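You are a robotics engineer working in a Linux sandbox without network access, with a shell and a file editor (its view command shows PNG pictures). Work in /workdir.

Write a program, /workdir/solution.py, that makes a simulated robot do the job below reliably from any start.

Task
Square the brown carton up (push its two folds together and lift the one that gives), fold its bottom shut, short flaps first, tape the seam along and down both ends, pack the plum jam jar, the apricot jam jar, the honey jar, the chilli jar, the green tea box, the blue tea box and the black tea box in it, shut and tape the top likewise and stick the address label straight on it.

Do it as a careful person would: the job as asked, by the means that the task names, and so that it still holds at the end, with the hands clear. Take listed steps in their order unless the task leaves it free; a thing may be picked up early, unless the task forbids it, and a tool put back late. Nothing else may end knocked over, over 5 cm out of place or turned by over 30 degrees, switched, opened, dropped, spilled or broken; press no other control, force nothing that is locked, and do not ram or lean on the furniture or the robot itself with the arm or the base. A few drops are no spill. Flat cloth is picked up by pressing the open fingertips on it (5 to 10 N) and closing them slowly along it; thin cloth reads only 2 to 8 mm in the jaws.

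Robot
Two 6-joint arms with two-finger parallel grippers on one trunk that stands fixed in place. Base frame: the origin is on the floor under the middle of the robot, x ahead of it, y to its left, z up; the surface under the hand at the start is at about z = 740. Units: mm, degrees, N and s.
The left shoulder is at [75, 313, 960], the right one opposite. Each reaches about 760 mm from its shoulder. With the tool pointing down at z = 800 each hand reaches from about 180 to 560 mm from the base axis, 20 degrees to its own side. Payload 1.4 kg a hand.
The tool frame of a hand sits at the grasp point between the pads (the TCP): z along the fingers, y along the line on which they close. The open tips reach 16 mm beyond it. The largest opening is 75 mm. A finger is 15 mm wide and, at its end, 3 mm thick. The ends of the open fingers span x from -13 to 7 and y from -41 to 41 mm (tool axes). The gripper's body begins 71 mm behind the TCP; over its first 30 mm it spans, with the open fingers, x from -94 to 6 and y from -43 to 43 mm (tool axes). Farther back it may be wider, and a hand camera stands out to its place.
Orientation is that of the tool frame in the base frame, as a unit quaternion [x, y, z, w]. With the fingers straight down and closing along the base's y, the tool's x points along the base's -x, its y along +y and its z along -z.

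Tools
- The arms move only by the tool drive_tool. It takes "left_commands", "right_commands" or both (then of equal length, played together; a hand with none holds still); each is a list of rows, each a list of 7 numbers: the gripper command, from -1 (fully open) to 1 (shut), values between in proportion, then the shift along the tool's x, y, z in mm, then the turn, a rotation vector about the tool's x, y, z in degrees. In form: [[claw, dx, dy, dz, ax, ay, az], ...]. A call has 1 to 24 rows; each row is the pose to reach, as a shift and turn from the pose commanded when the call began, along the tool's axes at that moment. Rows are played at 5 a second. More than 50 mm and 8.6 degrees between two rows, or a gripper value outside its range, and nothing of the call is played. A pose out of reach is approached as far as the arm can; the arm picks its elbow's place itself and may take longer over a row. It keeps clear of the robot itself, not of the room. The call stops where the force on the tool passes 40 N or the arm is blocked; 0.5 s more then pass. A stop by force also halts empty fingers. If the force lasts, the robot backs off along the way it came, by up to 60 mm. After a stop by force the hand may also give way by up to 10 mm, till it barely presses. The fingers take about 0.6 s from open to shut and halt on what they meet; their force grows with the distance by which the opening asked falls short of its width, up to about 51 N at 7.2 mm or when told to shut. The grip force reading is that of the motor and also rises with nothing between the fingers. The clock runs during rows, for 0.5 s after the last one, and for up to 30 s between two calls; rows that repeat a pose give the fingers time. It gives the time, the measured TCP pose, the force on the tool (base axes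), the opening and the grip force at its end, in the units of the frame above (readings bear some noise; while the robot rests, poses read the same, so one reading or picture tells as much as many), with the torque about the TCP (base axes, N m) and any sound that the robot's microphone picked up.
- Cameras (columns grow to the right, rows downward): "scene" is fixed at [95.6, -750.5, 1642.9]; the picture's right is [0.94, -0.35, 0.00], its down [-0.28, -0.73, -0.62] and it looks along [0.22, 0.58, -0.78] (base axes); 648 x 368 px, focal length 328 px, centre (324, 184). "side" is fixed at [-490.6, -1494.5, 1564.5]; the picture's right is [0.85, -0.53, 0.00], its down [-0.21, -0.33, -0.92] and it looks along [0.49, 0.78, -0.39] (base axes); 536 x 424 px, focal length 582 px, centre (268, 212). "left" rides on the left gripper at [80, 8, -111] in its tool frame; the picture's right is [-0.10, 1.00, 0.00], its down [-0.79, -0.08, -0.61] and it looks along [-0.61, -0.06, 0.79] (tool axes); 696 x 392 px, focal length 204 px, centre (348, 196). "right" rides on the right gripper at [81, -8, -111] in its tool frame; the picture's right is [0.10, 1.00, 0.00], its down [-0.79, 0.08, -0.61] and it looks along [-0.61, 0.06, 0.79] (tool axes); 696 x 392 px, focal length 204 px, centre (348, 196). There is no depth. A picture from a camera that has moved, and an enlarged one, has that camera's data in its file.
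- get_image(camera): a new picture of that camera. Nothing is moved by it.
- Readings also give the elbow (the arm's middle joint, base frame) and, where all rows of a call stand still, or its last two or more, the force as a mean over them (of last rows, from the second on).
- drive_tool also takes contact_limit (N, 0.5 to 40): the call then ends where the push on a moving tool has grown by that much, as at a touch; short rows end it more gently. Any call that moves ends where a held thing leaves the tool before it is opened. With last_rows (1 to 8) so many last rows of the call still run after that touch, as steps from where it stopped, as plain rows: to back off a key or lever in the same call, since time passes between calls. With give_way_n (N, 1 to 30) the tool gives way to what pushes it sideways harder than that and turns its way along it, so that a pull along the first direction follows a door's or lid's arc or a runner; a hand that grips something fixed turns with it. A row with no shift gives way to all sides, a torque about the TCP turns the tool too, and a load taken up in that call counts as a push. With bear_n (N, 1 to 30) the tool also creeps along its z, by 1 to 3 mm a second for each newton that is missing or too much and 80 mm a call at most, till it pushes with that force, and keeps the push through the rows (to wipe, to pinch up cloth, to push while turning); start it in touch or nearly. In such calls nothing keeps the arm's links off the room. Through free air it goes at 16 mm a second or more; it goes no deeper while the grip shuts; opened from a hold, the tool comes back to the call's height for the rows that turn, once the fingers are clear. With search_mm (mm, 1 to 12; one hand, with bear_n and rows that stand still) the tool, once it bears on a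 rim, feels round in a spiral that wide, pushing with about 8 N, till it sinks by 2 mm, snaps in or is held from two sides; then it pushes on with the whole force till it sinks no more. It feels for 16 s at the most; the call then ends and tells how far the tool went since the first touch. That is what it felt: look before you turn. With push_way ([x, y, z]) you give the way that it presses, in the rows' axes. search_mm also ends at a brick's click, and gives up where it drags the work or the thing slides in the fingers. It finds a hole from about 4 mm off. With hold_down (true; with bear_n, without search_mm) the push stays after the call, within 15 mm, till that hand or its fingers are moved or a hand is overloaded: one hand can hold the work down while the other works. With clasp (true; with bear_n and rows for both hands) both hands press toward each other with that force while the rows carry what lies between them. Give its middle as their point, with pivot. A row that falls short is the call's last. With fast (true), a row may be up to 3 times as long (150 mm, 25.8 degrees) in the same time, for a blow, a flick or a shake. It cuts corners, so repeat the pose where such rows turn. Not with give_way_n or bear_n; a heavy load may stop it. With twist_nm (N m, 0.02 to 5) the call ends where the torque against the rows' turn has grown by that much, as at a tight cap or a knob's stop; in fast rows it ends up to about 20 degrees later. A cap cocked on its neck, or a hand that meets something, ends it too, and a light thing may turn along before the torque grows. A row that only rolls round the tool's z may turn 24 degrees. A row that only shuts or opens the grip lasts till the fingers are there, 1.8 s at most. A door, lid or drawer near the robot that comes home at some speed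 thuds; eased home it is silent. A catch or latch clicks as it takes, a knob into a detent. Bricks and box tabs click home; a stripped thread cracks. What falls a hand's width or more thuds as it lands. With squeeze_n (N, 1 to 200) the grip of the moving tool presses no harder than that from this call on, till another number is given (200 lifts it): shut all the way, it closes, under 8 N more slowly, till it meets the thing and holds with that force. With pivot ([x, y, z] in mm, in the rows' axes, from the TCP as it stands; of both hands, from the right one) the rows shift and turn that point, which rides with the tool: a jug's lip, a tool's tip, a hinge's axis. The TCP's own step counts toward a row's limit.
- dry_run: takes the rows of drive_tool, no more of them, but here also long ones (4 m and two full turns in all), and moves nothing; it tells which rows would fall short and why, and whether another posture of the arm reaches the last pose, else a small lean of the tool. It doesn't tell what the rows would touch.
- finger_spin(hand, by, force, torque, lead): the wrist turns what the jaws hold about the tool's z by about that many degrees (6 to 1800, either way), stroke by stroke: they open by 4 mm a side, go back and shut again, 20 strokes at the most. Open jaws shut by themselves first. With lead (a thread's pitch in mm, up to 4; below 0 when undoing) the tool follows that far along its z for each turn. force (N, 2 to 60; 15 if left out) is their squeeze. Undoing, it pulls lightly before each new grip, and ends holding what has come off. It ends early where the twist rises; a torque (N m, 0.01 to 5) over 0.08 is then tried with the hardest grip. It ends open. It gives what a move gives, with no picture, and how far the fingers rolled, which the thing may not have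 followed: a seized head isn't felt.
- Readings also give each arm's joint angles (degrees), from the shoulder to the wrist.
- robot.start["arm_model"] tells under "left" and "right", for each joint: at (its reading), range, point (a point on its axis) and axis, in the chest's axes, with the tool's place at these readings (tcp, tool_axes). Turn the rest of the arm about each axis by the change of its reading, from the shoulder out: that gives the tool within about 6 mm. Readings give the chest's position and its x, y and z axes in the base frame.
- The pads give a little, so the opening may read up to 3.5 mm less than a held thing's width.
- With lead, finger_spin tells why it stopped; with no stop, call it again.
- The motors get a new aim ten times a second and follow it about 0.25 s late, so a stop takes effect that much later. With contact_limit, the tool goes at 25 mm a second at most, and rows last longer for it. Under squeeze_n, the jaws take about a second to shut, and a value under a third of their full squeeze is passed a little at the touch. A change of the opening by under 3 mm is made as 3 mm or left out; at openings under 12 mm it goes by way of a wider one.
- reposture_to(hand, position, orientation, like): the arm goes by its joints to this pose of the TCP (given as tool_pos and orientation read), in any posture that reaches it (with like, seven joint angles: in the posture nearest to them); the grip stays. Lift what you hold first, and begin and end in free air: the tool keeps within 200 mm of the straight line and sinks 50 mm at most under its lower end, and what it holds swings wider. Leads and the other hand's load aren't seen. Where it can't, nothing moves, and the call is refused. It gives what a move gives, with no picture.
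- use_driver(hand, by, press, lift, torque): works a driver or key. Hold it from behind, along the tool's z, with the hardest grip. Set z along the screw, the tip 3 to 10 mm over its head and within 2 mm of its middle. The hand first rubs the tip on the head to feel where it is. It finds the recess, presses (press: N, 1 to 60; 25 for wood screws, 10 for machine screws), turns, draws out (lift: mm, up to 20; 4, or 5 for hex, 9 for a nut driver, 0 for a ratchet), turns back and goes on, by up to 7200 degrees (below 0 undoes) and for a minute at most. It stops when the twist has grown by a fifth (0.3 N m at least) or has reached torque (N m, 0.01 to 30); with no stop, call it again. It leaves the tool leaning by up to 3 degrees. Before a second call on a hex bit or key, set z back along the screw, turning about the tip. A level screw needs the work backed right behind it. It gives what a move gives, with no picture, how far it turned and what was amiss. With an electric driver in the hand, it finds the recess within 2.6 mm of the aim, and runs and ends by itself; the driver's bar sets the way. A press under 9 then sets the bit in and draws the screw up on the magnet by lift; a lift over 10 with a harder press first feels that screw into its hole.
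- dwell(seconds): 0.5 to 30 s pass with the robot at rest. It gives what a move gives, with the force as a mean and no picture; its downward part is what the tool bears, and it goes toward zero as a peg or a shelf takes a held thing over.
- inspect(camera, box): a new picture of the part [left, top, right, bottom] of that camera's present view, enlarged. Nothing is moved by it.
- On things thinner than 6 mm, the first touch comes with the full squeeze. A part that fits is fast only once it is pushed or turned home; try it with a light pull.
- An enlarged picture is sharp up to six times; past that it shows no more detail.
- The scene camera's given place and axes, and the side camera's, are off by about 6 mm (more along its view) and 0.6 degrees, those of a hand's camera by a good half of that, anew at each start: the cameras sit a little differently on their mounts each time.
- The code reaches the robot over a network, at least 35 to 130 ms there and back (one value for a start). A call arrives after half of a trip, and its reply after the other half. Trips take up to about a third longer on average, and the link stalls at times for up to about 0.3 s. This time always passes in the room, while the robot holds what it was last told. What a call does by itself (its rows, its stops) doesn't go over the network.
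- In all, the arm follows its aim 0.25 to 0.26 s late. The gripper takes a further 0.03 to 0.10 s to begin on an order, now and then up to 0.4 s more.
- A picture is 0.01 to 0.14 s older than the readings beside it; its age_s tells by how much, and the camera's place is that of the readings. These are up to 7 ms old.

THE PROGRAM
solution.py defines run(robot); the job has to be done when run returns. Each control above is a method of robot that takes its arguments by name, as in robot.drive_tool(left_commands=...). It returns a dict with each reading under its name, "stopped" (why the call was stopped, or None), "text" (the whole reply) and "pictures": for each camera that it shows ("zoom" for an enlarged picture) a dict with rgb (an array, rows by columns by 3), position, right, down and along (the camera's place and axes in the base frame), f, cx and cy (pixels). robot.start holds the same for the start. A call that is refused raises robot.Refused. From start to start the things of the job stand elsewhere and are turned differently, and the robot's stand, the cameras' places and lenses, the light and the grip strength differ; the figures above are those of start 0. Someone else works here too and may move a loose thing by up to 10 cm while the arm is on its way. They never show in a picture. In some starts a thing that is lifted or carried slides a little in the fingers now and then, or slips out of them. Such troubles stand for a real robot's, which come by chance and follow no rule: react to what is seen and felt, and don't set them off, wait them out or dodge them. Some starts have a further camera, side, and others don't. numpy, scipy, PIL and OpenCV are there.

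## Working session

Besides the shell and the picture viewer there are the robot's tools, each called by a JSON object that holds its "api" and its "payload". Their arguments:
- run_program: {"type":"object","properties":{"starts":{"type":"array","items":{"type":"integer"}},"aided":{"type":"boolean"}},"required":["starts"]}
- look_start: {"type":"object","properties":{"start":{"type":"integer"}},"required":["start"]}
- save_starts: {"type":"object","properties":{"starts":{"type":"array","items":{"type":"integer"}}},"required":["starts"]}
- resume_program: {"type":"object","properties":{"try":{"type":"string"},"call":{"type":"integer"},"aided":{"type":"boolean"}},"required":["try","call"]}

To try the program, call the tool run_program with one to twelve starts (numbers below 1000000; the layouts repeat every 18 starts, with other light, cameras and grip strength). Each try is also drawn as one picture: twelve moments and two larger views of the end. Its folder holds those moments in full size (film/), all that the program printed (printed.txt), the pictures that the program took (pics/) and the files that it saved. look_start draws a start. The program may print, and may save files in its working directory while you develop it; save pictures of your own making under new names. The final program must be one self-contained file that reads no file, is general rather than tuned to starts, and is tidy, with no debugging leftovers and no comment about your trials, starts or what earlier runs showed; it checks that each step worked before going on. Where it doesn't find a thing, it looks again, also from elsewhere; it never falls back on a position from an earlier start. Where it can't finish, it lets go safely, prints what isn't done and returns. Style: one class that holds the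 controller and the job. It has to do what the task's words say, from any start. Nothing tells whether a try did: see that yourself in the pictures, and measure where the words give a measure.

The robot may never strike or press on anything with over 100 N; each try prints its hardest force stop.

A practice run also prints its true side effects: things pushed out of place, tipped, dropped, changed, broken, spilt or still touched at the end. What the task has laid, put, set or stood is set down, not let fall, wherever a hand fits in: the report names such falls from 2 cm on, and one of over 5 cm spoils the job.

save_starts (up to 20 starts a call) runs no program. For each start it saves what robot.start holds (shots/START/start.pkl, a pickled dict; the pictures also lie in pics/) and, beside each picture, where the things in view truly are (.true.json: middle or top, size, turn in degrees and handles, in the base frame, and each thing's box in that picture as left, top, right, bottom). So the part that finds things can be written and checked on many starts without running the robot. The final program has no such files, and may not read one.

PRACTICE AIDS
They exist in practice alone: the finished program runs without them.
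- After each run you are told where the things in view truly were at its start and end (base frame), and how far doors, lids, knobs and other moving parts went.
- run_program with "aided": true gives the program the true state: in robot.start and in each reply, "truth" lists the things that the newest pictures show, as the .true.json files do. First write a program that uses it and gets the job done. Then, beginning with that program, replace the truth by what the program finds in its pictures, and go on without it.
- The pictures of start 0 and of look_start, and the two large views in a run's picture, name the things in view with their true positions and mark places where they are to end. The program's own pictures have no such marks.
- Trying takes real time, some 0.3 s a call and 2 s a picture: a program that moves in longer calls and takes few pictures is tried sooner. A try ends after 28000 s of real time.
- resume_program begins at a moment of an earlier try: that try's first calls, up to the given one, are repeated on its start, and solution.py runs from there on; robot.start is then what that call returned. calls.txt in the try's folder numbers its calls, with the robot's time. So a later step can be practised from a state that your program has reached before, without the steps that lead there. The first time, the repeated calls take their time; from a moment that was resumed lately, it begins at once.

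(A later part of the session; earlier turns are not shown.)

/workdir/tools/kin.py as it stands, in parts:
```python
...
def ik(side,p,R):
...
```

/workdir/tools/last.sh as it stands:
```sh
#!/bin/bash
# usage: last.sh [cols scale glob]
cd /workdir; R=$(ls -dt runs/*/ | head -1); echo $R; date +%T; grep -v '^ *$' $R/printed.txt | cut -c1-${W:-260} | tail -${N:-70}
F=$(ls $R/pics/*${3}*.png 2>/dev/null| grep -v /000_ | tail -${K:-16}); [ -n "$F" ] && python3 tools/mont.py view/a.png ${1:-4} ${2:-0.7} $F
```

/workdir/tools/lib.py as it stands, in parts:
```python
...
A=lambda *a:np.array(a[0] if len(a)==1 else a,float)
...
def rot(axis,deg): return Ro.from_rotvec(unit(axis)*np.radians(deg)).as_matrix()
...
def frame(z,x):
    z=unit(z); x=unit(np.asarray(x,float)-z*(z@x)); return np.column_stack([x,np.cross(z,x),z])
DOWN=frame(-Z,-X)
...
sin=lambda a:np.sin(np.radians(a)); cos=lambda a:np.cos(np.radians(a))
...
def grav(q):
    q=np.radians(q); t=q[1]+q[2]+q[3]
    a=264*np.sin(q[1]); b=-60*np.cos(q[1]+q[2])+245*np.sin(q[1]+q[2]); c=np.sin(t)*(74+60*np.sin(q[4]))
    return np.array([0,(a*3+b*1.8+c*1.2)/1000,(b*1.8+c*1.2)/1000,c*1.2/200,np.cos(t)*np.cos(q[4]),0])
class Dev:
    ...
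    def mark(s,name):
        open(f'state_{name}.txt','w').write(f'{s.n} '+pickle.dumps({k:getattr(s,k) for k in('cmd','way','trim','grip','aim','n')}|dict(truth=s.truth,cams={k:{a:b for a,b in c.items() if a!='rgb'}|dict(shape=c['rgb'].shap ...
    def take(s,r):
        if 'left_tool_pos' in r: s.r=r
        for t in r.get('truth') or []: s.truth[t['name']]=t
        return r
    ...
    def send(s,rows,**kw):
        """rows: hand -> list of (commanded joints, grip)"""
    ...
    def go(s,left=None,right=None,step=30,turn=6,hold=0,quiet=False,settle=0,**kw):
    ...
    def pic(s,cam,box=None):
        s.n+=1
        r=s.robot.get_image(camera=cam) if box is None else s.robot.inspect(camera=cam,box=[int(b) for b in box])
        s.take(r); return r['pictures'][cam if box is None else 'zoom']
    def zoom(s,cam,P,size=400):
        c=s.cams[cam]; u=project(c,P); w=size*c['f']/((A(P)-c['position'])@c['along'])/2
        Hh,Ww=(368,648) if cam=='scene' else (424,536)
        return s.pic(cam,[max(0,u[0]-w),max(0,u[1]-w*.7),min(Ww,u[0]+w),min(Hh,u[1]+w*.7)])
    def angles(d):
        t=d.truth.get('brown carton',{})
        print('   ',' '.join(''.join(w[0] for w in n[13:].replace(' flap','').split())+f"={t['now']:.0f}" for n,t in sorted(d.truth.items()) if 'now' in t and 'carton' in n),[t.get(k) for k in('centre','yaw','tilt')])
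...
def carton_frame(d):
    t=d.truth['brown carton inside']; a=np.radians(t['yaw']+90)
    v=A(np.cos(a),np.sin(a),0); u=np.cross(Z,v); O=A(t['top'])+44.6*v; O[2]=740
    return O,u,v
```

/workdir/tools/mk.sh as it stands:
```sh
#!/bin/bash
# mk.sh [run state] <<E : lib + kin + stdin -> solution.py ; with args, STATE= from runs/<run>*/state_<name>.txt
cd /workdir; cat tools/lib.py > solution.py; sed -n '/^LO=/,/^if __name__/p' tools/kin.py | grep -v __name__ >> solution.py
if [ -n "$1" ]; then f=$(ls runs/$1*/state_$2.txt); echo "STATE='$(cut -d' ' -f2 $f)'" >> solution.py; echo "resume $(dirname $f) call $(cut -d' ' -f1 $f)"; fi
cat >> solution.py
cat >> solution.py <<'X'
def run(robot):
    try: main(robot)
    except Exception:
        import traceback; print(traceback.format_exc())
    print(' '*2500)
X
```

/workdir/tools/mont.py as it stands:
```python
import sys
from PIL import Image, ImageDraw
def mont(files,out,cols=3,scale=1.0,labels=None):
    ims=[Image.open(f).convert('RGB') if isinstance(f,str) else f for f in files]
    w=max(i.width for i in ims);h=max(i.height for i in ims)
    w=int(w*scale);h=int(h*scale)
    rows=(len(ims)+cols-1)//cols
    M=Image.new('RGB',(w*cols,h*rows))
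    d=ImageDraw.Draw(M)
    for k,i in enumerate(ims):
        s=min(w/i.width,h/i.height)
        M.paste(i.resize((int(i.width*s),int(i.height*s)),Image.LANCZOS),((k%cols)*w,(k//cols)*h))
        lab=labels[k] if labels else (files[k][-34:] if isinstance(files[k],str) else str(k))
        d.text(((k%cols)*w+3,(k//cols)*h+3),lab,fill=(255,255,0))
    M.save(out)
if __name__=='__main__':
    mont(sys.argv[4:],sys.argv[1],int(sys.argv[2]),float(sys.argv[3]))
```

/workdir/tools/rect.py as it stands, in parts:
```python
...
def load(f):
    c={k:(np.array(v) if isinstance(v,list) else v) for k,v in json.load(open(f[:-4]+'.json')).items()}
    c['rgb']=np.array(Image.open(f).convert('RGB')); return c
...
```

View /workdir/view/a.png

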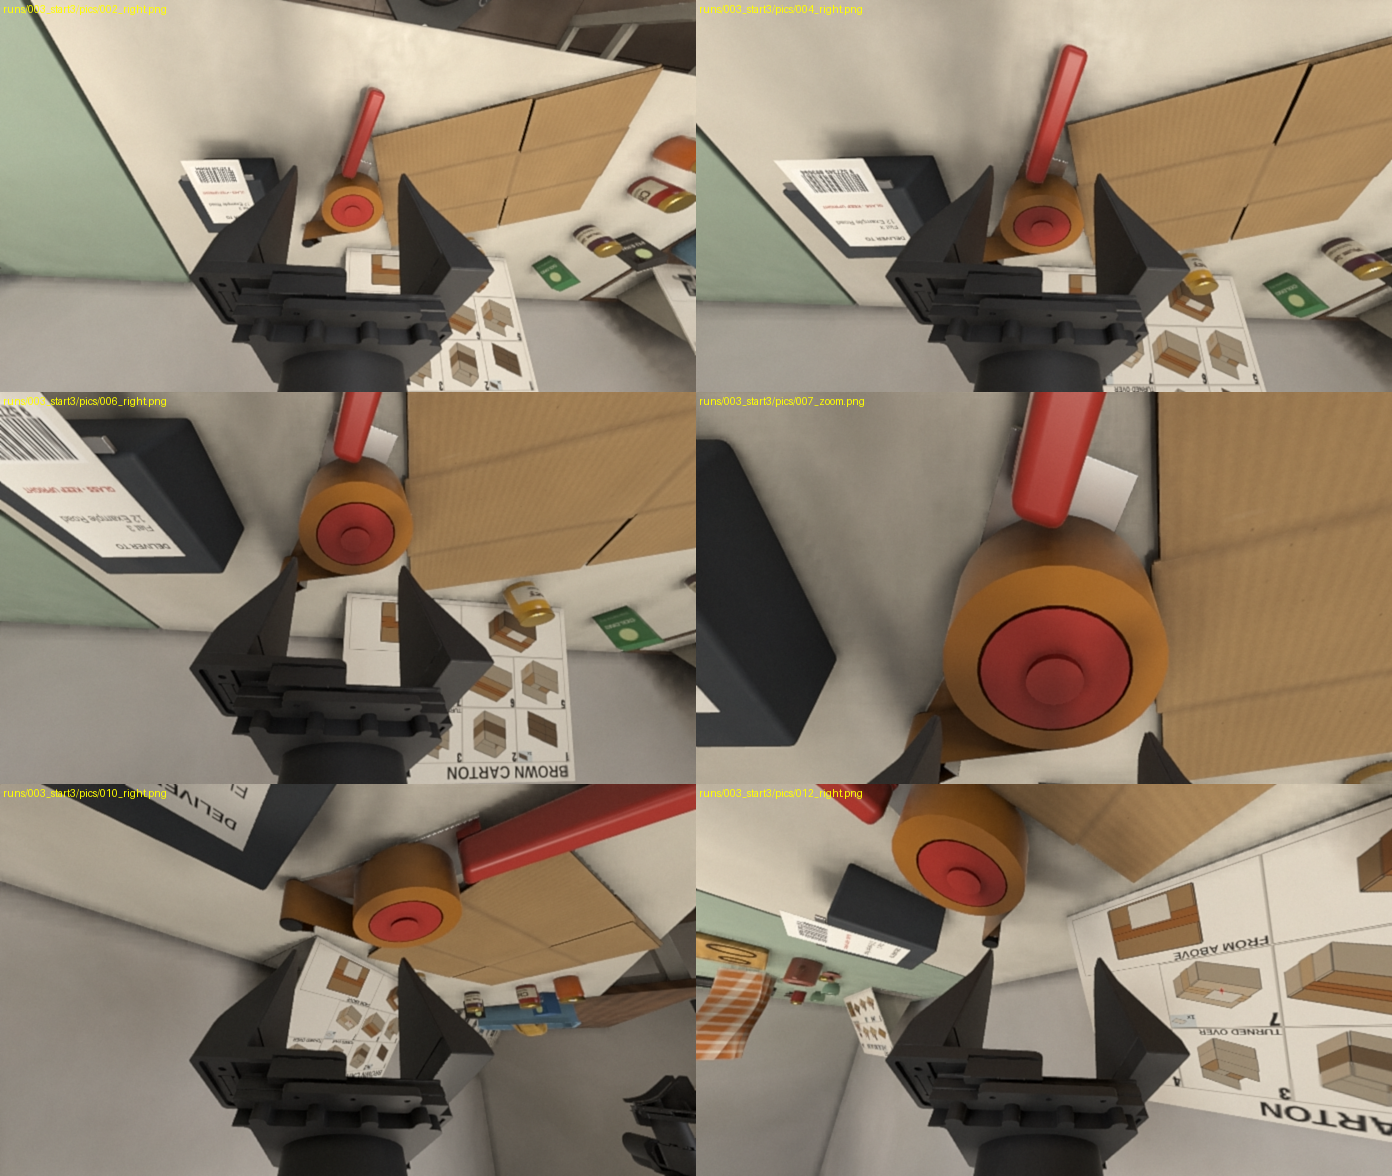

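View /workdir/view/b.png

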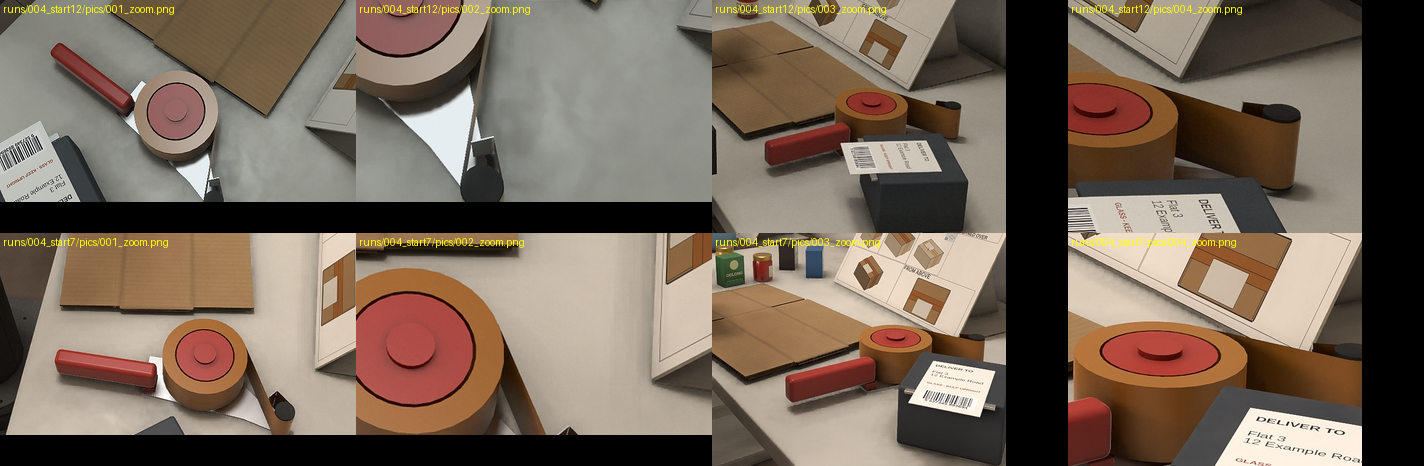

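```bash
cd /workdir; tools/mk.sh <<'E'
def main(robot):
    d=Dev(robot); O,u,v=carton_frame(d)
    P=lambda a,b,c:O+a*u+b*v+c*Z
    RL=rot(v,-30)@rot(u,-10)@frame(-Z,-v); RR=rot(v,20)@rot(u,-25)@frame(-Z,-v)
    tip=lambda p,R,g=1:(p-16*R[:,2],R,g)
    def look(tag,z=0):
        d.zoom('scene',P(-100,0,80),650) if z else d.pic('scene'); print(tag,end=''); d.angles()
    def dwell(t): d.n+=1;d.take(robot.dwell(seconds=t))
    d.go(left=tip(P(135,-15,150),RL),right=tip(P(-305,-25,150),RR),quiet=True)
    d.go(left=tip(P(132,-15,20),RL),right=tip(P(-302,-25,20),RR),settle=2,quiet=True)
    d.go(left=tip(P(132,-15,3),RL),right=tip(P(-302,-25,5),RR),step=5)
    d.go(left=tip(P(108,-15,2),RL),right=tip(P(-270,-25,5),RR),step=5)
    d.go(right=[tip(P(120-385*cos(a),-25,385*sin(a)),RR) for a in(4,8,12,16,20,24)],step=12); look('tilted',1)
    R2=rot(v,-45)@frame(-Z,-v)
    for a in(80,50,20,-10):
        d.go(left=tip(P(a,-15,3),R2),step=8); look(f'in {a}',1)
    R2=rot(v,-60)@frame(-Z,-v)
    d.go(left=tip(P(-10,-15,4),R2),step=8)
    arc=lambda a,u0=-240,r=160:tip(P(u0-r*cos(a),-20,r*sin(a)),RR)
    d.go(right=[arc(a) for a in range(90,146,5)],step=12); look('top',1); dwell(15)
    d.go(right=[arc(a) for a in range(140,69,-10)],step=20,quiet=True); look('rest',1)
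    d.go(left=[tip(P(40,-15,30),R2),tip(P(60,-15,230),R2),tip(P(-120,0,230),rot(u,-20)@DOWN)],right=[tip(P(-330,-20,200),RR)]*3,quiet=True)
    look('clear'); d.mark('sq')
    t=d.truth['brown carton left wall']; print(t,d.truth['brown carton'],d.truth['brown carton inside'])
    O,u,v=carton_frame(d)
    R=rot(u,-20)@frame(-Z,-v)
    d.go(left=[tip(P(20,0,185),R),tip(P(20,0,160),R)],step=10)
    RF=rot(Z,25)@rot(u,-65)@frame(-Z,-v)
    f=lambda a,r=60:tip(P(-120+r*sin(a),-47-r*cos(a),90),RF)
    d.go(right=[tip(P(-190,-130,220),RF),f(-30)])
    for top,hold in((90,0),(90,20),(120,0),(140,0),(140,15)):
        d.go(right=[f(a) for a in range(-10,top+1,10)],step=15); look(f'at {top}',1)
        if hold: dwell(hold)
        d.go(right=[f(a,65) for a in range(top,-21,-10)],step=20,quiet=True); look('   rest')
    d.mark('flap')
E
```

```text
(no output)
```

{"api": "run_program", "payload": {"starts": [15], "aided": true}}

```text
start 15: the program ran to its end; ended at 127 s after 48 calls; force stops 0; side effects: none; picture: runs/012_start15/film.png
truly, at the start (base frame, mm): brown carton middle [463.0, 70.0, 742.0], turned -90.0 degrees; plum jam jar middle [343.0, 237.0, 771.0], turned -158.0 degrees; brown carton inside top [418.0, 70.0, 828.0], turned -90.0 degrees; apricot jam jar middle [340.0, 377.0, 771.0], turned 73.0 degrees; honey jar middle [478.0, 342.0, 771.0], turned -95.0 degrees; chilli jar middle [429.0, 412.0, 771.0], turned 163.0 degrees; green tea box middle [541.0, 331.0, 774.0], turned 80.0 degrees; blue tea box middle [631.0, 294.0, 774.0], turned 121.0 degrees; black tea box middle [644.0, 83.0, 774.0], turned -38.0 degrees; address label middle [513.0, -455.0, 815.0], turned -90.0 degrees; brown carton back bottom flap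 middle [369.0, -100.0, 752.0], turned to 0.0 degrees (shut 90.0, open 0.0); brown carton front bottom flap middle [369.0, 70.0, 742.0], turned to 0.0 degrees (shut 90.0, open 0.0); brown carton right bottom flap middle [373.0, -135.0, 745.0], turned to -0.0 degrees (shut 90.0, open 0.0); brown carton left bottom flap middle [373.0, 105.0, 749.0], turned to 0.0 degrees (shut 90.0, open 0.0); brown carton back wall middle [463.0, -100.0, 752.0], turned to 178.0 degrees (shut 90.0, open 0.0); brown carton right wall middle [463.0, -135.0, 745.0], turned to 2.0 degrees (shut 90.0, open 0.0)
truly, at the end (base frame, mm): brown carton middle [466.0, 71.0, 742.0], turned -90.0 degrees; plum jam jar middle [343.0, 237.0, 771.0], turned -158.0 degrees; brown carton inside top [421.0, 72.0, 828.0], turned -90.0 degrees; apricot jam jar middle [340.0, 377.0, 771.0], turned 73.0 degrees; honey jar middle [478.0, 342.0, 771.0], turned -95.0 degrees; chilli jar middle [429.0, 412.0, 771.0], turned 163.0 degrees; green tea box middle [541.0, 331.0, 774.0], turned 80.0 degrees; blue tea box middle [631.0, 294.0, 774.0], turned 121.0 degrees; black tea box middle [644.0, 83.0, 774.0], turned -38.0 degrees; address label middle [513.0, -455.0, 815.0], turned -90.0 degrees; brown carton back bottom flap middle [370.0, -98.0, 752.0], turned to 0.0 degrees (shut 90.0, open 0.0); brown carton right bottom flap middle [374.0, -133.0, 745.0], turned to -0.0 degrees (shut 90.0, open 0.0); brown carton back wall middle [464.0, -99.0, 752.0], turned to 178.0 degrees (shut 90.0, open 0.0); brown carton right wall middle [464.0, -134.0, 745.0], turned to 2.0 degrees (shut 90.0, open 0.0); brown carton left wall middle [466.0, 106.0, 749.0], turned to 2.0 degrees (shut 90.0, open 0.0); brown carton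 front bottom flap middle [372.0, 72.0, 742.0], turned to 0.0 degrees (shut 90.0, open 0.0)
truly, parts that move: brown carton back bottom flap turns from 90 (shut) to 0 (open) degrees: 0 at the start, 0 to 0 on the way, 0 at the end; brown carton front bottom flap turns from 90 (shut) to 0 (open) degrees: 0 at the start, 0 to 0 on the way, 0 at the end; brown carton right bottom flap turns from 90 (shut) to 0 (open) degrees: -0 at the start, -0 to -0 on the way, -0 at the end; brown carton left bottom flap turns from 90 (shut) to 0 (open) degrees: 0 at the start, 0 to 0 on the way, 0 at the end; brown carton back wall turns from 90 (shut) to 0 (open) degrees: 178 at the start, 178 to 178 on the way, 178 at the end; brown carton right wall turns from 90 (shut) to 0 (open) degrees: 2 at the start, 2 to 2 on the way, 2 at the end; brown carton left wall turns from 90 (shut) to 0 (open) degrees: 2 at the start, 2 to 2 on the way, 2 at the end; brown carton left top flap turns from 90 (shut) to 0 (open) degrees: 0 at the start, 0 to 0 on the way, 0 at the end
```

```bash
cd /workdir; W=170 tools/last.sh 4 0.5 zoom
```

```text
runs/012_start15/
09:07:53
[5] go t=7 l p=[446.9 209.6 762. ] e=[ 2.1 -0.3  5.4] r=[-0.  -0.3  1.3] F=[-0.6  0.6  1.2] w=0.0 q=[  1  39 108  15  61  11] 
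[5] go t=7 r p=[ 427.3 -236.8  755.6] e=[-3.5  0.2 -3. ] r=[ 0.2  0.9 -0.8] F=[ 0.8 -0.1  1.5] w=0.0 q=[  2  32 125  -2  73   7] 
[6] go t=9 l p=[446.5 184.8 760.8] e=[ 1.6 -1.1  5.1] r=[ 0.1 -0.1  1.2] F=[1.  0.4 1.2] w=0.0 q=[  4  39 109  13  62  15] 
[6] go t=9 r p=[ 428.8 -233.1  755.7] e=[ -2.1 -28.1  -2.9] r=[-4.4  1.5 -3.9] F=[ -7.7 -10.5  14.4] w=0.0 q=[  5  32 124  -1  80  11] 
[7] go t=13 r p=[ 434.1 -166.6  907. ] e=[ 3.3  0.1 -3.3] r=[ 0.3  0.6 -0.9] F=[ 0.6 -0.4 -1. ] w=0.0 q=[ 13  14 109  28  78  17] 
tilted    bb=0 bw=178 fb=0 ft=0 lb=0 lt=0 lw=2 rb=-0 rw=2 [[466.0, 92.0, 742.0], -91.0, 0]
[9] go t=15 l p=[453.2 161.3 758.4] e=[5.6 0.  4.1] r=[ 0.9 -1.4  0.1] F=[-1.9 -0.8  0.8] w=0.0 q=[ 3 51 94 27 46  8] 
in 80    bb=0 bw=178 fb=0 ft=0 lb=0 lt=0 lw=2 rb=-0 rw=2 [[466.0, 90.0, 742.0], -91.0, 0]
[11] go t=16 l p=[449.8 130.6 758.4] e=[ 2.2 -0.7  4.1] r=[-0.2  0.2  1. ] F=[2.  0.5 0.3] w=0.0 q=[ 7 51 95 22 45 14] 
in 50    bb=0 bw=178 fb=0 ft=0 lb=0 lt=0 lw=2 rb=-0 rw=2 [[467.0, 83.0, 742.0], -91.0, 0]
[13] go t=18 l p=[449.  101.1 759.6] e=[ 1.4 -0.2  5.3] r=[-0.4  0.3  0.7] F=[ 1.9  0.1 -1.8] w=0.0 q=[11 51 95 19 46 19] 
in 20    bb=0 bw=178 fb=0 ft=0 lb=0 lt=0 lw=2 rb=-0 rw=2 [[466.0, 71.0, 742.0], -91.0, 0]
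[15] go t=19 l p=[452.4  68.4 763.6] e=[ 4.8 -2.9  9.3] r=[-0.6 -0.7  0.6] F=[-2.5 -0.1  0.6] w=0.0 q=[15 51 94 15 47 25] 
in -10    bb=0 bw=178 fb=0 ft=0 lb=0 lt=0 lw=2 rb=-0 rw=2 [[466.0, 71.0, 742.0], -91.0, 0]
[17] go t=20 l p=[448.3  73.2 756.6] e=[ 0.7 -0.7  4.6] r=[0.8 0.6 0.7] F=[-0.1 -0.5  0.8] w=0.0 q=[11 56 97  5 33 26] 
[18] go t=25 r p=[438.  -44.5 842.8] e=[ 2.2 -0.6 -2.6] r=[ 0.2  0.6 -1.1] F=[-1.9 -2.  -0.5] w=0.0 q=[ 30  29 104  16  87  32] 
top    bb=0 bw=178 fb=0 ft=0 lb=0 lt=0 lw=2 rb=-0 rw=2 [[466.0, 71.0, 742.0], -90.0, 0]
rest    bb=0 bw=178 fb=0 ft=0 lb=0 lt=0 lw=2 rb=-0 rw=2 [[466.0, 71.0, 742.0], -90.0, 0]
!! out of reach left [456.3 -32.4 984.4] [41. 59. 14. 86. 98. 43.] -3
!! out of reach left [457.1 -50.  985. ] [ 44.  60.  14.  88. 104.  45.] -23
clear    bb=0 bt=0 bw=178 fb=0 ft=0 lb=0 lt=0 lw=2 rb=-0 rw=2 [[466.0, 71.0, 742.0], -90.0, 0]
{'name': 'brown carton left wall', 'centre': [466.0, 106.0, 749.0], 'moves': 'turns', 'axis': [-1.0, 0.01, 0.0], 'pivot': [465.0, 21.0, 750.0], 'now': 2.0, 'shut_open': [
!! out of reach left [457.1 -50.  985. ] [ 44.  60.  14.  88. 104.  45.] -23
!! out of reach left [457.3 -40.5 982. ] [ 43.  60.  14.  88. 104.  45.] -16
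!! out of reach left [457.5 -31.1 979. ] [ 42.  60.  14.  88. 104.  44.] -9
!! out of reach left [457.7 -21.6 976. ] [ 41.  60.  14.  87. 103.  43.] -3
[25] go t=53 l p=[458.3  92.8 915.5] e=[-1.8  0.8  0.5] r=[ 0.2  0.2 -0.2] F=[ 0.6 -0.6  0.2] w=0.0 q=[ 29  29  81  48 100  31] 
[26] go t=56 r p=[346.4 -89.6 823.3] e=[ -7.1  -5.5 -13.5] r=[-1.5  2.6 -0.9] F=[-0.3 -1.5  0.1] w=0.0 q=[ 43  15 159 -54 107   5] 
[27] go t=60 r p=[406.2   6.4 836.8] e=[0.8 0.5 0. ] r=[-0.1 -0.2 -0.1] F=[-1.1 -1.   0.8] w=0.0 q=[ 48  28 134 -44 111   6] 
at 90    bb=0 bt=0 bw=178 fb=0 ft=0 lb=0 lt=0 lw=2 rb=-0 rw=2 [[466.0, 71.0, 742.0], -90.0, 0]
   rest    bb=0 bt=0 bw=178 fb=0 ft=0 lb=0 lt=0 lw=2 rb=-0 rw=2 [[466.0, 71.0, 742.0], -90.0, 0]
[31] go t=65 r p=[407.    5.9 836.5] e=[ 1.6 -0.  -0.2] r=[ 0.3 -0.3 -0. ] F=[-2.1 -0.6  1.2] w=0.0 q=[ 48  28 134 -45 111   6] 
at 90    bb=0 bt=0 bw=178 fb=0 ft=0 lb=0 lt=0 lw=2 rb=-0 rw=2 [[466.0, 71.0, 742.0], -90.0, 0]
   rest    bb=0 bt=0 bw=178 fb=0 ft=0 lb=0 lt=0 lw=2 rb=-0 rw=2 [[466.0, 71.0, 742.0], -90.0, 0]
[36] go t=92 r p=[437.   -1.6 834.2] e=[ 1.5  0.5 -2.6] r=[ 0.1 -0.2  0. ] F=[-2.1 -2.5  1.1] w=0.0 q=[ 43  30 130 -44 107   4] 
at 120    bb=0 bt=0 bw=178 fb=0 ft=0 lb=0 lt=0 lw=2 rb=-0 rw=2 [[466.0, 71.0, 742.0], -90.0, 0]
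   rest    bb=0 bt=0 bw=178 fb=0 ft=0 lb=0 lt=0 lw=2 rb=-0 rw=2 [[466.0, 71.0, 742.0], -90.0, 0]
[40] go t=100 r p=[452.6 -15.7 834.9] e=[ 1.2 -0.2 -1.9] r=[-0.2  0.1 -0.1] F=[-1.7 -1.5  1.2] w=0.0 q=[ 40  31 129 -43 104   3] 
at 140    bb=0 bt=0 bw=178 fb=0 ft=0 lb=0 lt=0 lw=2 rb=-0 rw=2 [[466.0, 71.0, 742.0], -90.0, 0]
   rest    bb=0 bt=0 bw=178 fb=0 ft=0 lb=0 lt=0 lw=2 rb=-0 rw=2 [[466.0, 71.0, 742.0], -90.0, 0]
[44] go t=108 r p=[454.8 -13.3 837.4] e=[3.4 2.3 0.6] r=[ 0.2 -0.5 -0.2] F=[-2.2 -1.2  0.7] w=0.0 q=[ 40  31 129 -44 104   3] 
at 140    bb=0 bt=0 bw=178 fb=0 ft=0 lb=0 lt=0 lw=2 rb=-0 rw=2 [[466.0, 71.0, 742.0], -90.0, 0]
   rest    bb=0 bt=0 bw=178 fb=0 ft=0 lb=0 lt=0 lw=2 rb=-0 rw=2 [[466.0, 71.0, 742.0], -90.0, 0]
```

View /workdir/view/a.png

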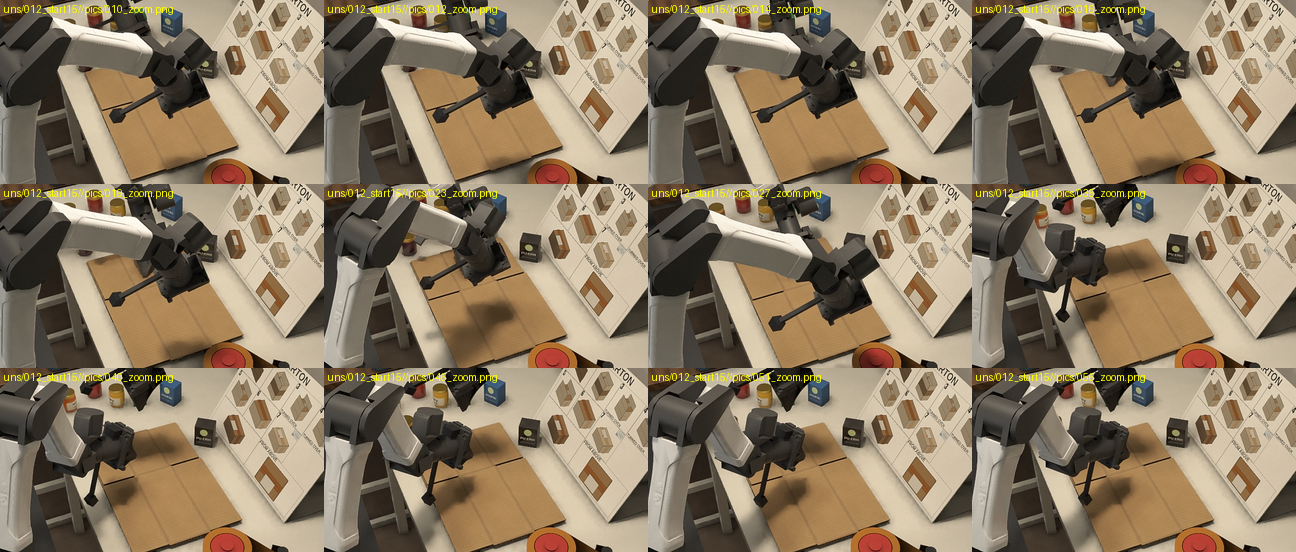

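```bash
cd /workdir
tools/mk.sh <<'E'
def main(robot):
    d=Dev(robot,cal=0); rng=np.random.default_rng(1); log=[]
    for k in range(9):
        q0={}
        for h,s in(('left',1),('right',-1)):
            while 1:
                p=A(rng.uniform(330,480),s*rng.uniform(170,330),rng.uniform(920,980)); R=rot(X,-s*rng.uniform(-10,50))@rot(Y,rng.uniform(-60,10))@rot(Z,rng.uniform(-60,60))@DOWN
                q,m=ik(h,p,R)
                if m>14: q0[h]=q; break
        cur={h:ik(h,*d.cmd[h])[0] for h in H}
        for j in range(14):
            n=10 if j==0 else rng.choice([1,2,5,10]); new={h:q0[h]+rng.uniform(-1,1,6)*A(3,3,3,5,5,6) if j%3!=2 else cur[h]+np.sign(cur[h]-old[h])*rng.uniform(.1,1.2,6) for h in H}
            d.send({h:[(cur[h]+(new[h]-cur[h])*(i+1)/n,1) for i in range(n)] for h in H})
            for h in H: log.append((h,k,j,n,cur[h],new[h],d.q(h),d.r[h+'_wrist_force'],d.r[h+'_moment']))
            old=cur;cur=new
    pickle.dump(log,open('log.pkl','wb'))
    for i in range(3):
        print(robot.reposture_to(hand='right',position=[400,-250+30*i,930+20*(i%2)],orientation=[0,1,0,0])['right_tool_pos'],end=' ')
        print(robot.drive_tool(right_commands=[[1,0,0,0,0,0,0]])['right_tool_pos'])
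E
```

```text
(no output)
```

{"api": "run_program", "payload": {"starts": [15,9]}}

```text
start 15: the program ran to its end; ended at 194 s after 132 calls; force stops 0; side effects: none; picture: runs/013_start15/film.png
truly, at the start (base frame, mm): brown carton middle [463.0, 70.0, 742.0], turned -90.0 degrees; plum jam jar middle [343.0, 237.0, 771.0], turned -158.0 degrees; brown carton inside top [418.0, 70.0, 828.0], turned -90.0 degrees; apricot jam jar middle [340.0, 377.0, 771.0], turned 73.0 degrees; honey jar middle [478.0, 342.0, 771.0], turned -95.0 degrees; chilli jar middle [429.0, 412.0, 771.0], turned 163.0 degrees; green tea box middle [541.0, 331.0, 774.0], turned 80.0 degrees; blue tea box middle [631.0, 294.0, 774.0], turned 121.0 degrees; black tea box middle [644.0, 83.0, 774.0], turned -38.0 degrees; address label middle [513.0, -455.0, 815.0], turned -90.0 degrees; brown carton back bottom flap middle [369.0, -100.0, 752.0], turned to 0.0 degrees (shut 90.0, open 0.0); brown carton front bottom flap middle [369.0, 70.0, 742.0], turned to 0.0 degrees (shut 90.0, open 0.0); brown carton right bottom flap middle [373.0, -135.0, 745.0], turned to -0.0 degrees (shut 90.0, open 0.0); brown carton left bottom flap middle [373.0, 105.0, 749.0], turned to 0.0 degrees (shut 90.0, open 0.0); brown carton back wall middle [463.0, -100.0, 752.0], turned to 178.0 degrees (shut 90.0, open 0.0); brown carton right wall middle [463.0, -135.0, 745.0], turned to 2.0 degrees (shut 90.0, open 0.0)
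truly, at the end (base frame, mm): brown carton middle [463.0, 70.0, 742.0], turned -90.0 degrees; plum jam jar middle [343.0, 237.0, 771.0], turned -158.0 degrees; brown carton inside top [418.0, 70.0, 828.0], turned -90.0 degrees; apricot jam jar middle [340.0, 377.0, 771.0], turned 73.0 degrees; honey jar middle [478.0, 342.0, 771.0], turned -95.0 degrees; chilli jar middle [429.0, 412.0, 771.0], turned 163.0 degrees; green tea box middle [541.0, 331.0, 774.0], turned 80.0 degrees; blue tea box middle [631.0, 294.0, 774.0], turned 121.0 degrees; black tea box middle [644.0, 83.0, 774.0], turned -38.0 degrees; address label middle [513.0, -455.0, 815.0], turned -90.0 degrees; brown carton right bottom flap middle [373.0, -135.0, 745.0], turned to -0.0 degrees (shut 90.0, open 0.0); brown carton back bottom flap middle [369.0, -100.0, 752.0], turned to 0.0 degrees (shut 90.0, open 0.0); brown carton right wall middle [463.0, -135.0, 745.0], turned to 2.0 degrees (shut 90.0, open 0.0); brown carton back wall middle [463.0, -100.0, 752.0], turned to 178.0 degrees (shut 90.0, open 0.0); red tape gun middle [477.0, -312.0, 769.0], turned 0.0 degrees; brown carton back top flap middle [557.0, -100.0, 752.0], turned to 0.0 degrees (shut 90.0, open 0.0)
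truly, parts that move: brown carton back bottom flap turns from 90 (shut) to 0 (open) degrees: 0 at the start, 0 to 0 on the way, 0 at the end; brown carton front bottom flap turns from 90 (shut) to 0 (open) degrees: 0 at the start, 0 to 0 on the way, 0 at the end; brown carton right bottom flap turns from 90 (shut) to 0 (open) degrees: -0 at the start, -0 to -0 on the way, -0 at the end; brown carton left bottom flap turns from 90 (shut) to 0 (open) degrees: 0 at the start, 0 to 0 on the way, 0 at the end; brown carton back wall turns from 90 (shut) to 0 (open) degrees: 178 at the start, 178 to 178 on the way, 178 at the end; brown carton right wall turns from 90 (shut) to 0 (open) degrees: 2 at the start, 2 to 2 on the way, 2 at the end; brown carton left wall turns from 90 (shut) to 0 (open) degrees: 2 at the start, 2 to 2 on the way, 2 at the end; brown carton left top flap turns from 90 (shut) to 0 (open) degrees: 0 at the start, 0 to 0 on the way, 0 at the end

start 9: the program ran to its end; ended at 198 s after 132 calls; force stops 0; side effects: none; picture: runs/013_start9/film.png
truly, at the start (base frame, mm): brown carton middle [394.0, 58.0, 742.0], turned -81.0 degrees; plum jam jar middle [442.0, 315.0, 771.0], turned -98.0 degrees; brown carton inside top [350.0, 51.0, 828.0], turned -81.0 degrees; apricot jam jar middle [352.0, 262.0, 771.0], turned 178.0 degrees; honey jar middle [725.0, 286.0, 771.0], turned -7.0 degrees; chilli jar middle [485.0, 451.0, 771.0], turned -124.0 degrees; green tea box middle [629.0, 154.0, 774.0], turned -4.0 degrees; blue tea box middle [588.0, 372.0, 774.0], turned 74.0 degrees; black tea box middle [351.0, 364.0, 774.0], turned 4.0 degrees; address label middle [540.0, -483.0, 815.0], turned -63.0 degrees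; brown carton back bottom flap middle [328.0, -125.0, 752.0], turned to 0.0 degrees (shut 90.0, open 0.0); brown carton front bottom flap middle [301.0, 43.0, 742.0], turned to 0.0 degrees (shut 90.0, open 0.0); brown carton right bottom flap middle [337.0, -159.0, 745.0], turned to -0.0 degrees (shut 90.0, open 0.0); brown carton left bottom flap middle [300.0, 79.0, 749.0], turned to 0.0 degrees (shut 90.0, open 0.0); brown carton back wall middle [420.0, -110.0, 752.0], turned to 178.0 degrees (shut 90.0, open 0.0); brown carton left wall middle [389.0, 93.0, 749.0], turned to 2.0 degrees (shut 90.0, open 0.0)
truly, at the end (base frame, mm): brown carton middle [394.0, 58.0, 742.0], turned -81.0 degrees; plum jam jar middle [442.0, 315.0, 771.0], turned -98.0 degrees; brown carton inside top [350.0, 51.0, 828.0], turned -81.0 degrees; apricot jam jar middle [352.0, 262.0, 771.0], turned 178.0 degrees; honey jar middle [725.0, 286.0, 771.0], turned -7.0 degrees; chilli jar middle [485.0, 451.0, 771.0], turned -124.0 degrees; green tea box middle [629.0, 154.0, 774.0], turned -4.0 degrees; blue tea box middle [588.0, 372.0, 774.0], turned 74.0 degrees; black tea box middle [351.0, 364.0, 774.0], turned 4.0 degrees; address label middle [540.0, -483.0, 815.0], turned -63.0 degrees; brown carton back wall middle [420.0, -110.0, 752.0], turned to 178.0 degrees (shut 90.0, open 0.0); brown carton right bottom flap middle [337.0, -159.0, 745.0], turned to -0.0 degrees (shut 90.0, open 0.0); brown carton back bottom flap middle [328.0, -125.0, 752.0], turned to 0.0 degrees (shut 90.0, open 0.0); red tape gun middle [473.0, -296.0, 769.0], turned 2.0 degrees; brown carton back top flap middle [513.0, -95.0, 752.0], turned to 0.0 degrees (shut 90.0, open 0.0); brown carton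 left wall middle [389.0, 93.0, 749.0], turned to 2.0 degrees (shut 90.0, open 0.0)
truly, parts that move: brown carton back bottom flap turns from 90 (shut) to 0 (open) degrees: 0 at the start, 0 to 0 on the way, 0 at the end; brown carton front bottom flap turns from 90 (shut) to 0 (open) degrees: 0 at the start, 0 to 0 on the way, 0 at the end; brown carton right bottom flap turns from 90 (shut) to 0 (open) degrees: -0 at the start, -0 to -0 on the way, -0 at the end; brown carton left bottom flap turns from 90 (shut) to 0 (open) degrees: 0 at the start, 0 to 0 on the way, 0 at the end; brown carton back wall turns from 90 (shut) to 0 (open) degrees: 178 at the start, 178 to 178 on the way, 178 at the end; brown carton left wall turns from 90 (shut) to 0 (open) degrees: 2 at the start, 2 to 2 on the way, 2 at the end; brown carton back top flap turns from 90 (shut) to 0 (open) degrees: 0 at the start, 0 to 0 on the way, 0 at the end; brown carton left top flap turns from 90 (shut) to 0 (open) degrees: 0 at the start, 0 to 0 on the way, 0 at the end
```

```bash
cd /workdir; K=0 tools/last.sh; cat > /tmp/k.py <<'E'
import sys;sys.path.insert(0,'tools')
from kin import *
import pickle,cv2
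from PIL import Image,ImageDraw
np.set_printoptions(precision=2,suppress=True,linewidth=200)
im=Image.new('RGB',(1260,800),'white');d=ImageDraw.Draw(im)
r=0
for s in(15,9):
  L=pickle.load(open(f'runs/013_start{s}/log.pkl','rb'))
  for h in('left','right'):
    V=[l for l in L if l[0]==h]
    for i in range(1,len(V)):
        _,k,j,n,c0,c1,q,F,M=V[i];qp=V[i-1][6]
        for a in range(6):
            x=np.clip(c1[a]-qp[a],-5,5);y=c1[a]-q[a]
            X_,Y_=a*210+105+x*20,r*200+100-y*45
            d.ellipse([X_-1.5,Y_-1.5,X_+1.5,Y_+1.5],fill={1:'red',2:'orange',5:'green',10:'blue'}[n])
    for a in range(6):
        for y in(-1,0,1):d.line([a*210,r*200+100-y*45,a*210+205,r*200+100-y*45],fill='gray')
        d.line([a*210+105,r*200+10,a*210+105,r*200+190],fill='gray')
    r+=1
im.save('view/a.png')
E
python3 /tmp/k.py
```

```text
runs/013_start9/
09:13:40
[401.9, -239.0, 934.0] [399.7, -247.8, 933.8]
[402.4, -220.7, 954.2] [398.6, -220.4, 953.7]
[400.1, -190.9, 938.7] [401.3, -189.7, 938.1]
```

View /workdir/view/a.png

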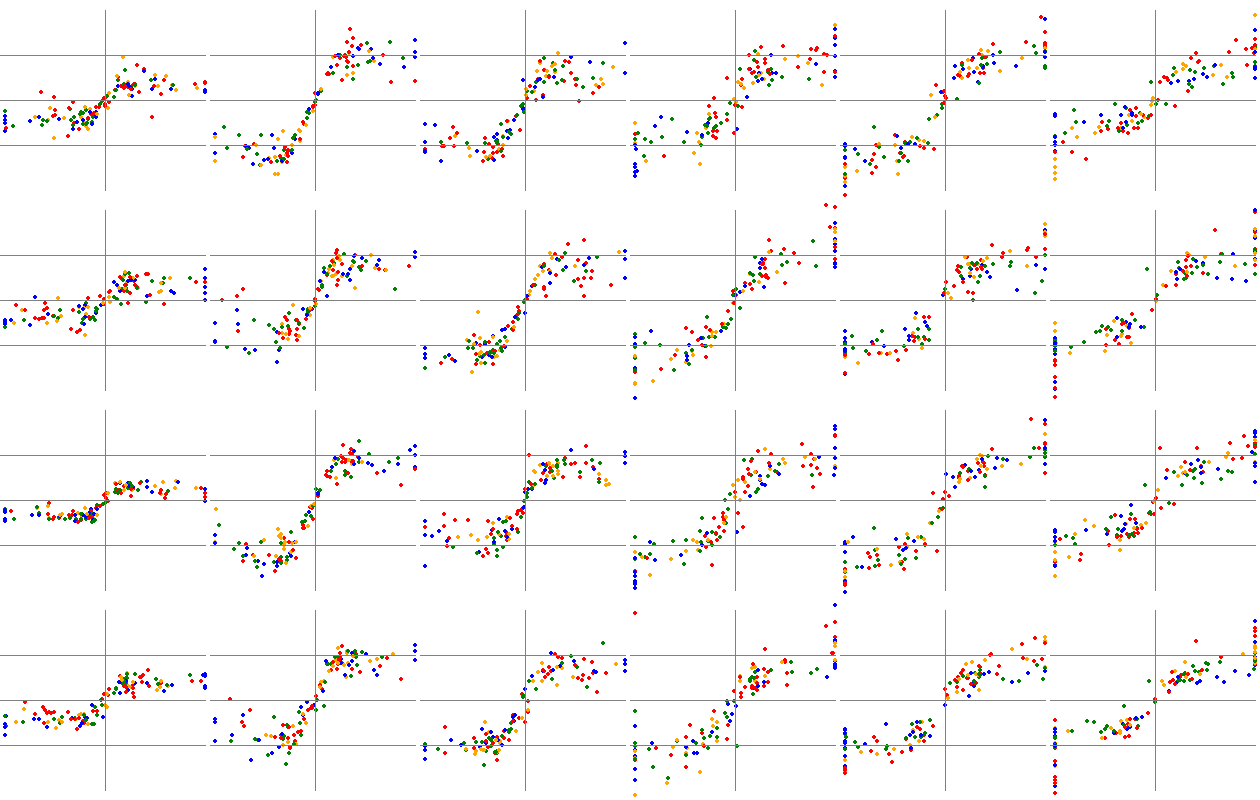

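```bash
cd /workdir; cat > /tmp/k.py <<'E'
import sys;sys.path.insert(0,'tools')
from kin import *
from lib import grav
import pickle
from scipy.optimize import least_squares
np.set_printoptions(precision=2,suppress=True,linewidth=200)
S=[[l for l in pickle.load(open(f'runs/013_start{s}/log.pkl','rb')) if l[0]==h] for s in(15,9) for h in('left','right')]
for V in S:
    for i,l in enumerate(V): V[i]=(*l,grav(l[6]))
def sim(x,V,a):
    z1=z2=0;out=[]
    for i in range(1,len(V)):
        dq=V[i][6][a]-V[i-1][6][a];s=np.sign(dq)
        z1=s+(z1-s)*np.exp(-abs(dq)/abs(x[1]));z2=s+(z2-s)*np.exp(-abs(dq)/abs(x[3]))
        out.append((V[i][5][a]-V[i][6][a]-x[0]*z1-x[2]*z2-x[4]*V[i][-1][a]-x[5]*dq/V[i][3])*(abs(dq)>.15))
    return np.array(out)
for a in range(6):
    f=lambda x:np.r_[np.concatenate([sim(x,V,a) for V in S]),(x[3]-2)*.1,x[2]*.1]
    o=least_squares(f,[.8,.2,0,2,0,0],loss='soft_l1',f_scale=.3)
    E=[sim(o.x,V,a) for V in S]
    e=E[0];ac=np.mean([np.corrcoef(e[1:],e[:-1])[0,1] for e in E])
    print(a,o.x,'sd',np.array([e[e!=0].std() for e in E]),'mean',np.array([e[e!=0].mean() for e in E]),'ac',round(ac,2))
    # ripple?
    best=[]
    for V,e in zip(S,E):
        q=np.array([l[6][a] for l in V[1:]])[e!=0];e=e[e!=0];r=[]
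        for P in np.geomspace(.3,60,3000):
            M=np.c_[np.sin(q/P*2*np.pi),np.cos(q/P*2*np.pi),np.ones(len(q))];x=np.linalg.lstsq(M,e,rcond=None)[0];r.append((round((M@x-e).std()/e.std(),2),round(P,2)))
        best.append(tuple(map(float,min(r))))
    print('    ',best)
E
python3 /tmp/k.py
```

```text
0 [ 0.39  0.21 -0.03  0.93  0.01 -0.03] sd [0.19 0.2  0.1  0.15] mean [-0.04 -0.01 -0.02 -0.02] ac 0.2
     [(0.94, 1.63), (0.93, 0.56), (0.94, 1.91), (0.95, 0.33)]
1 [ 0.93  0.08 -0.05  2.07 -0.09 -0.05] sd [0.35 0.41 0.4  0.4 ] mean [-0.05  0.11 -0.11  0.12] ac 0.08
     [(0.94, 0.35), (0.94, 0.46), (0.92, 0.55), (0.91, 0.46)]
2 [ 1.43  0.23 -0.68  0.4  -0.3   0.01] sd [0.39 0.33 0.43 0.4 ] mean [-0.08 -0.06  0.12  0.03] ac 0.01
     [(0.92, 0.35), (0.93, 0.48), (0.93, 0.4), (0.92, 4.37)]
3 [ 0.67  0.1  -0.1   5.34 -0.36  0.17] sd [0.5  0.44 0.49 0.47] mean [ 0.06  0.03 -0.1  -0.01] ac -0.03
     [(0.94, 26.86), (0.94, 4.12), (0.95, 0.59), (0.96, 0.44)]
4 [ 0.75  0.09 -0.04  1.92  0.34  0.18] sd [0.42 0.34 0.39 0.27] mean [ 0.01  0.02 -0.06 -0.06] ac -0.01
     [(0.95, 0.64), (0.95, 0.36), (0.94, 0.31), (0.96, 0.93)]
5 [ 0.76  0.17 -0.19  0.51  0.25  0.15] sd [0.3  0.29 0.34 0.26] mean [ 0.06  0.01  0.01 -0.02] ac -0.08
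     [(0.92, 0.32), (0.92, 7.37), (0.95, 0.35), (0.95, 0.52)]
```

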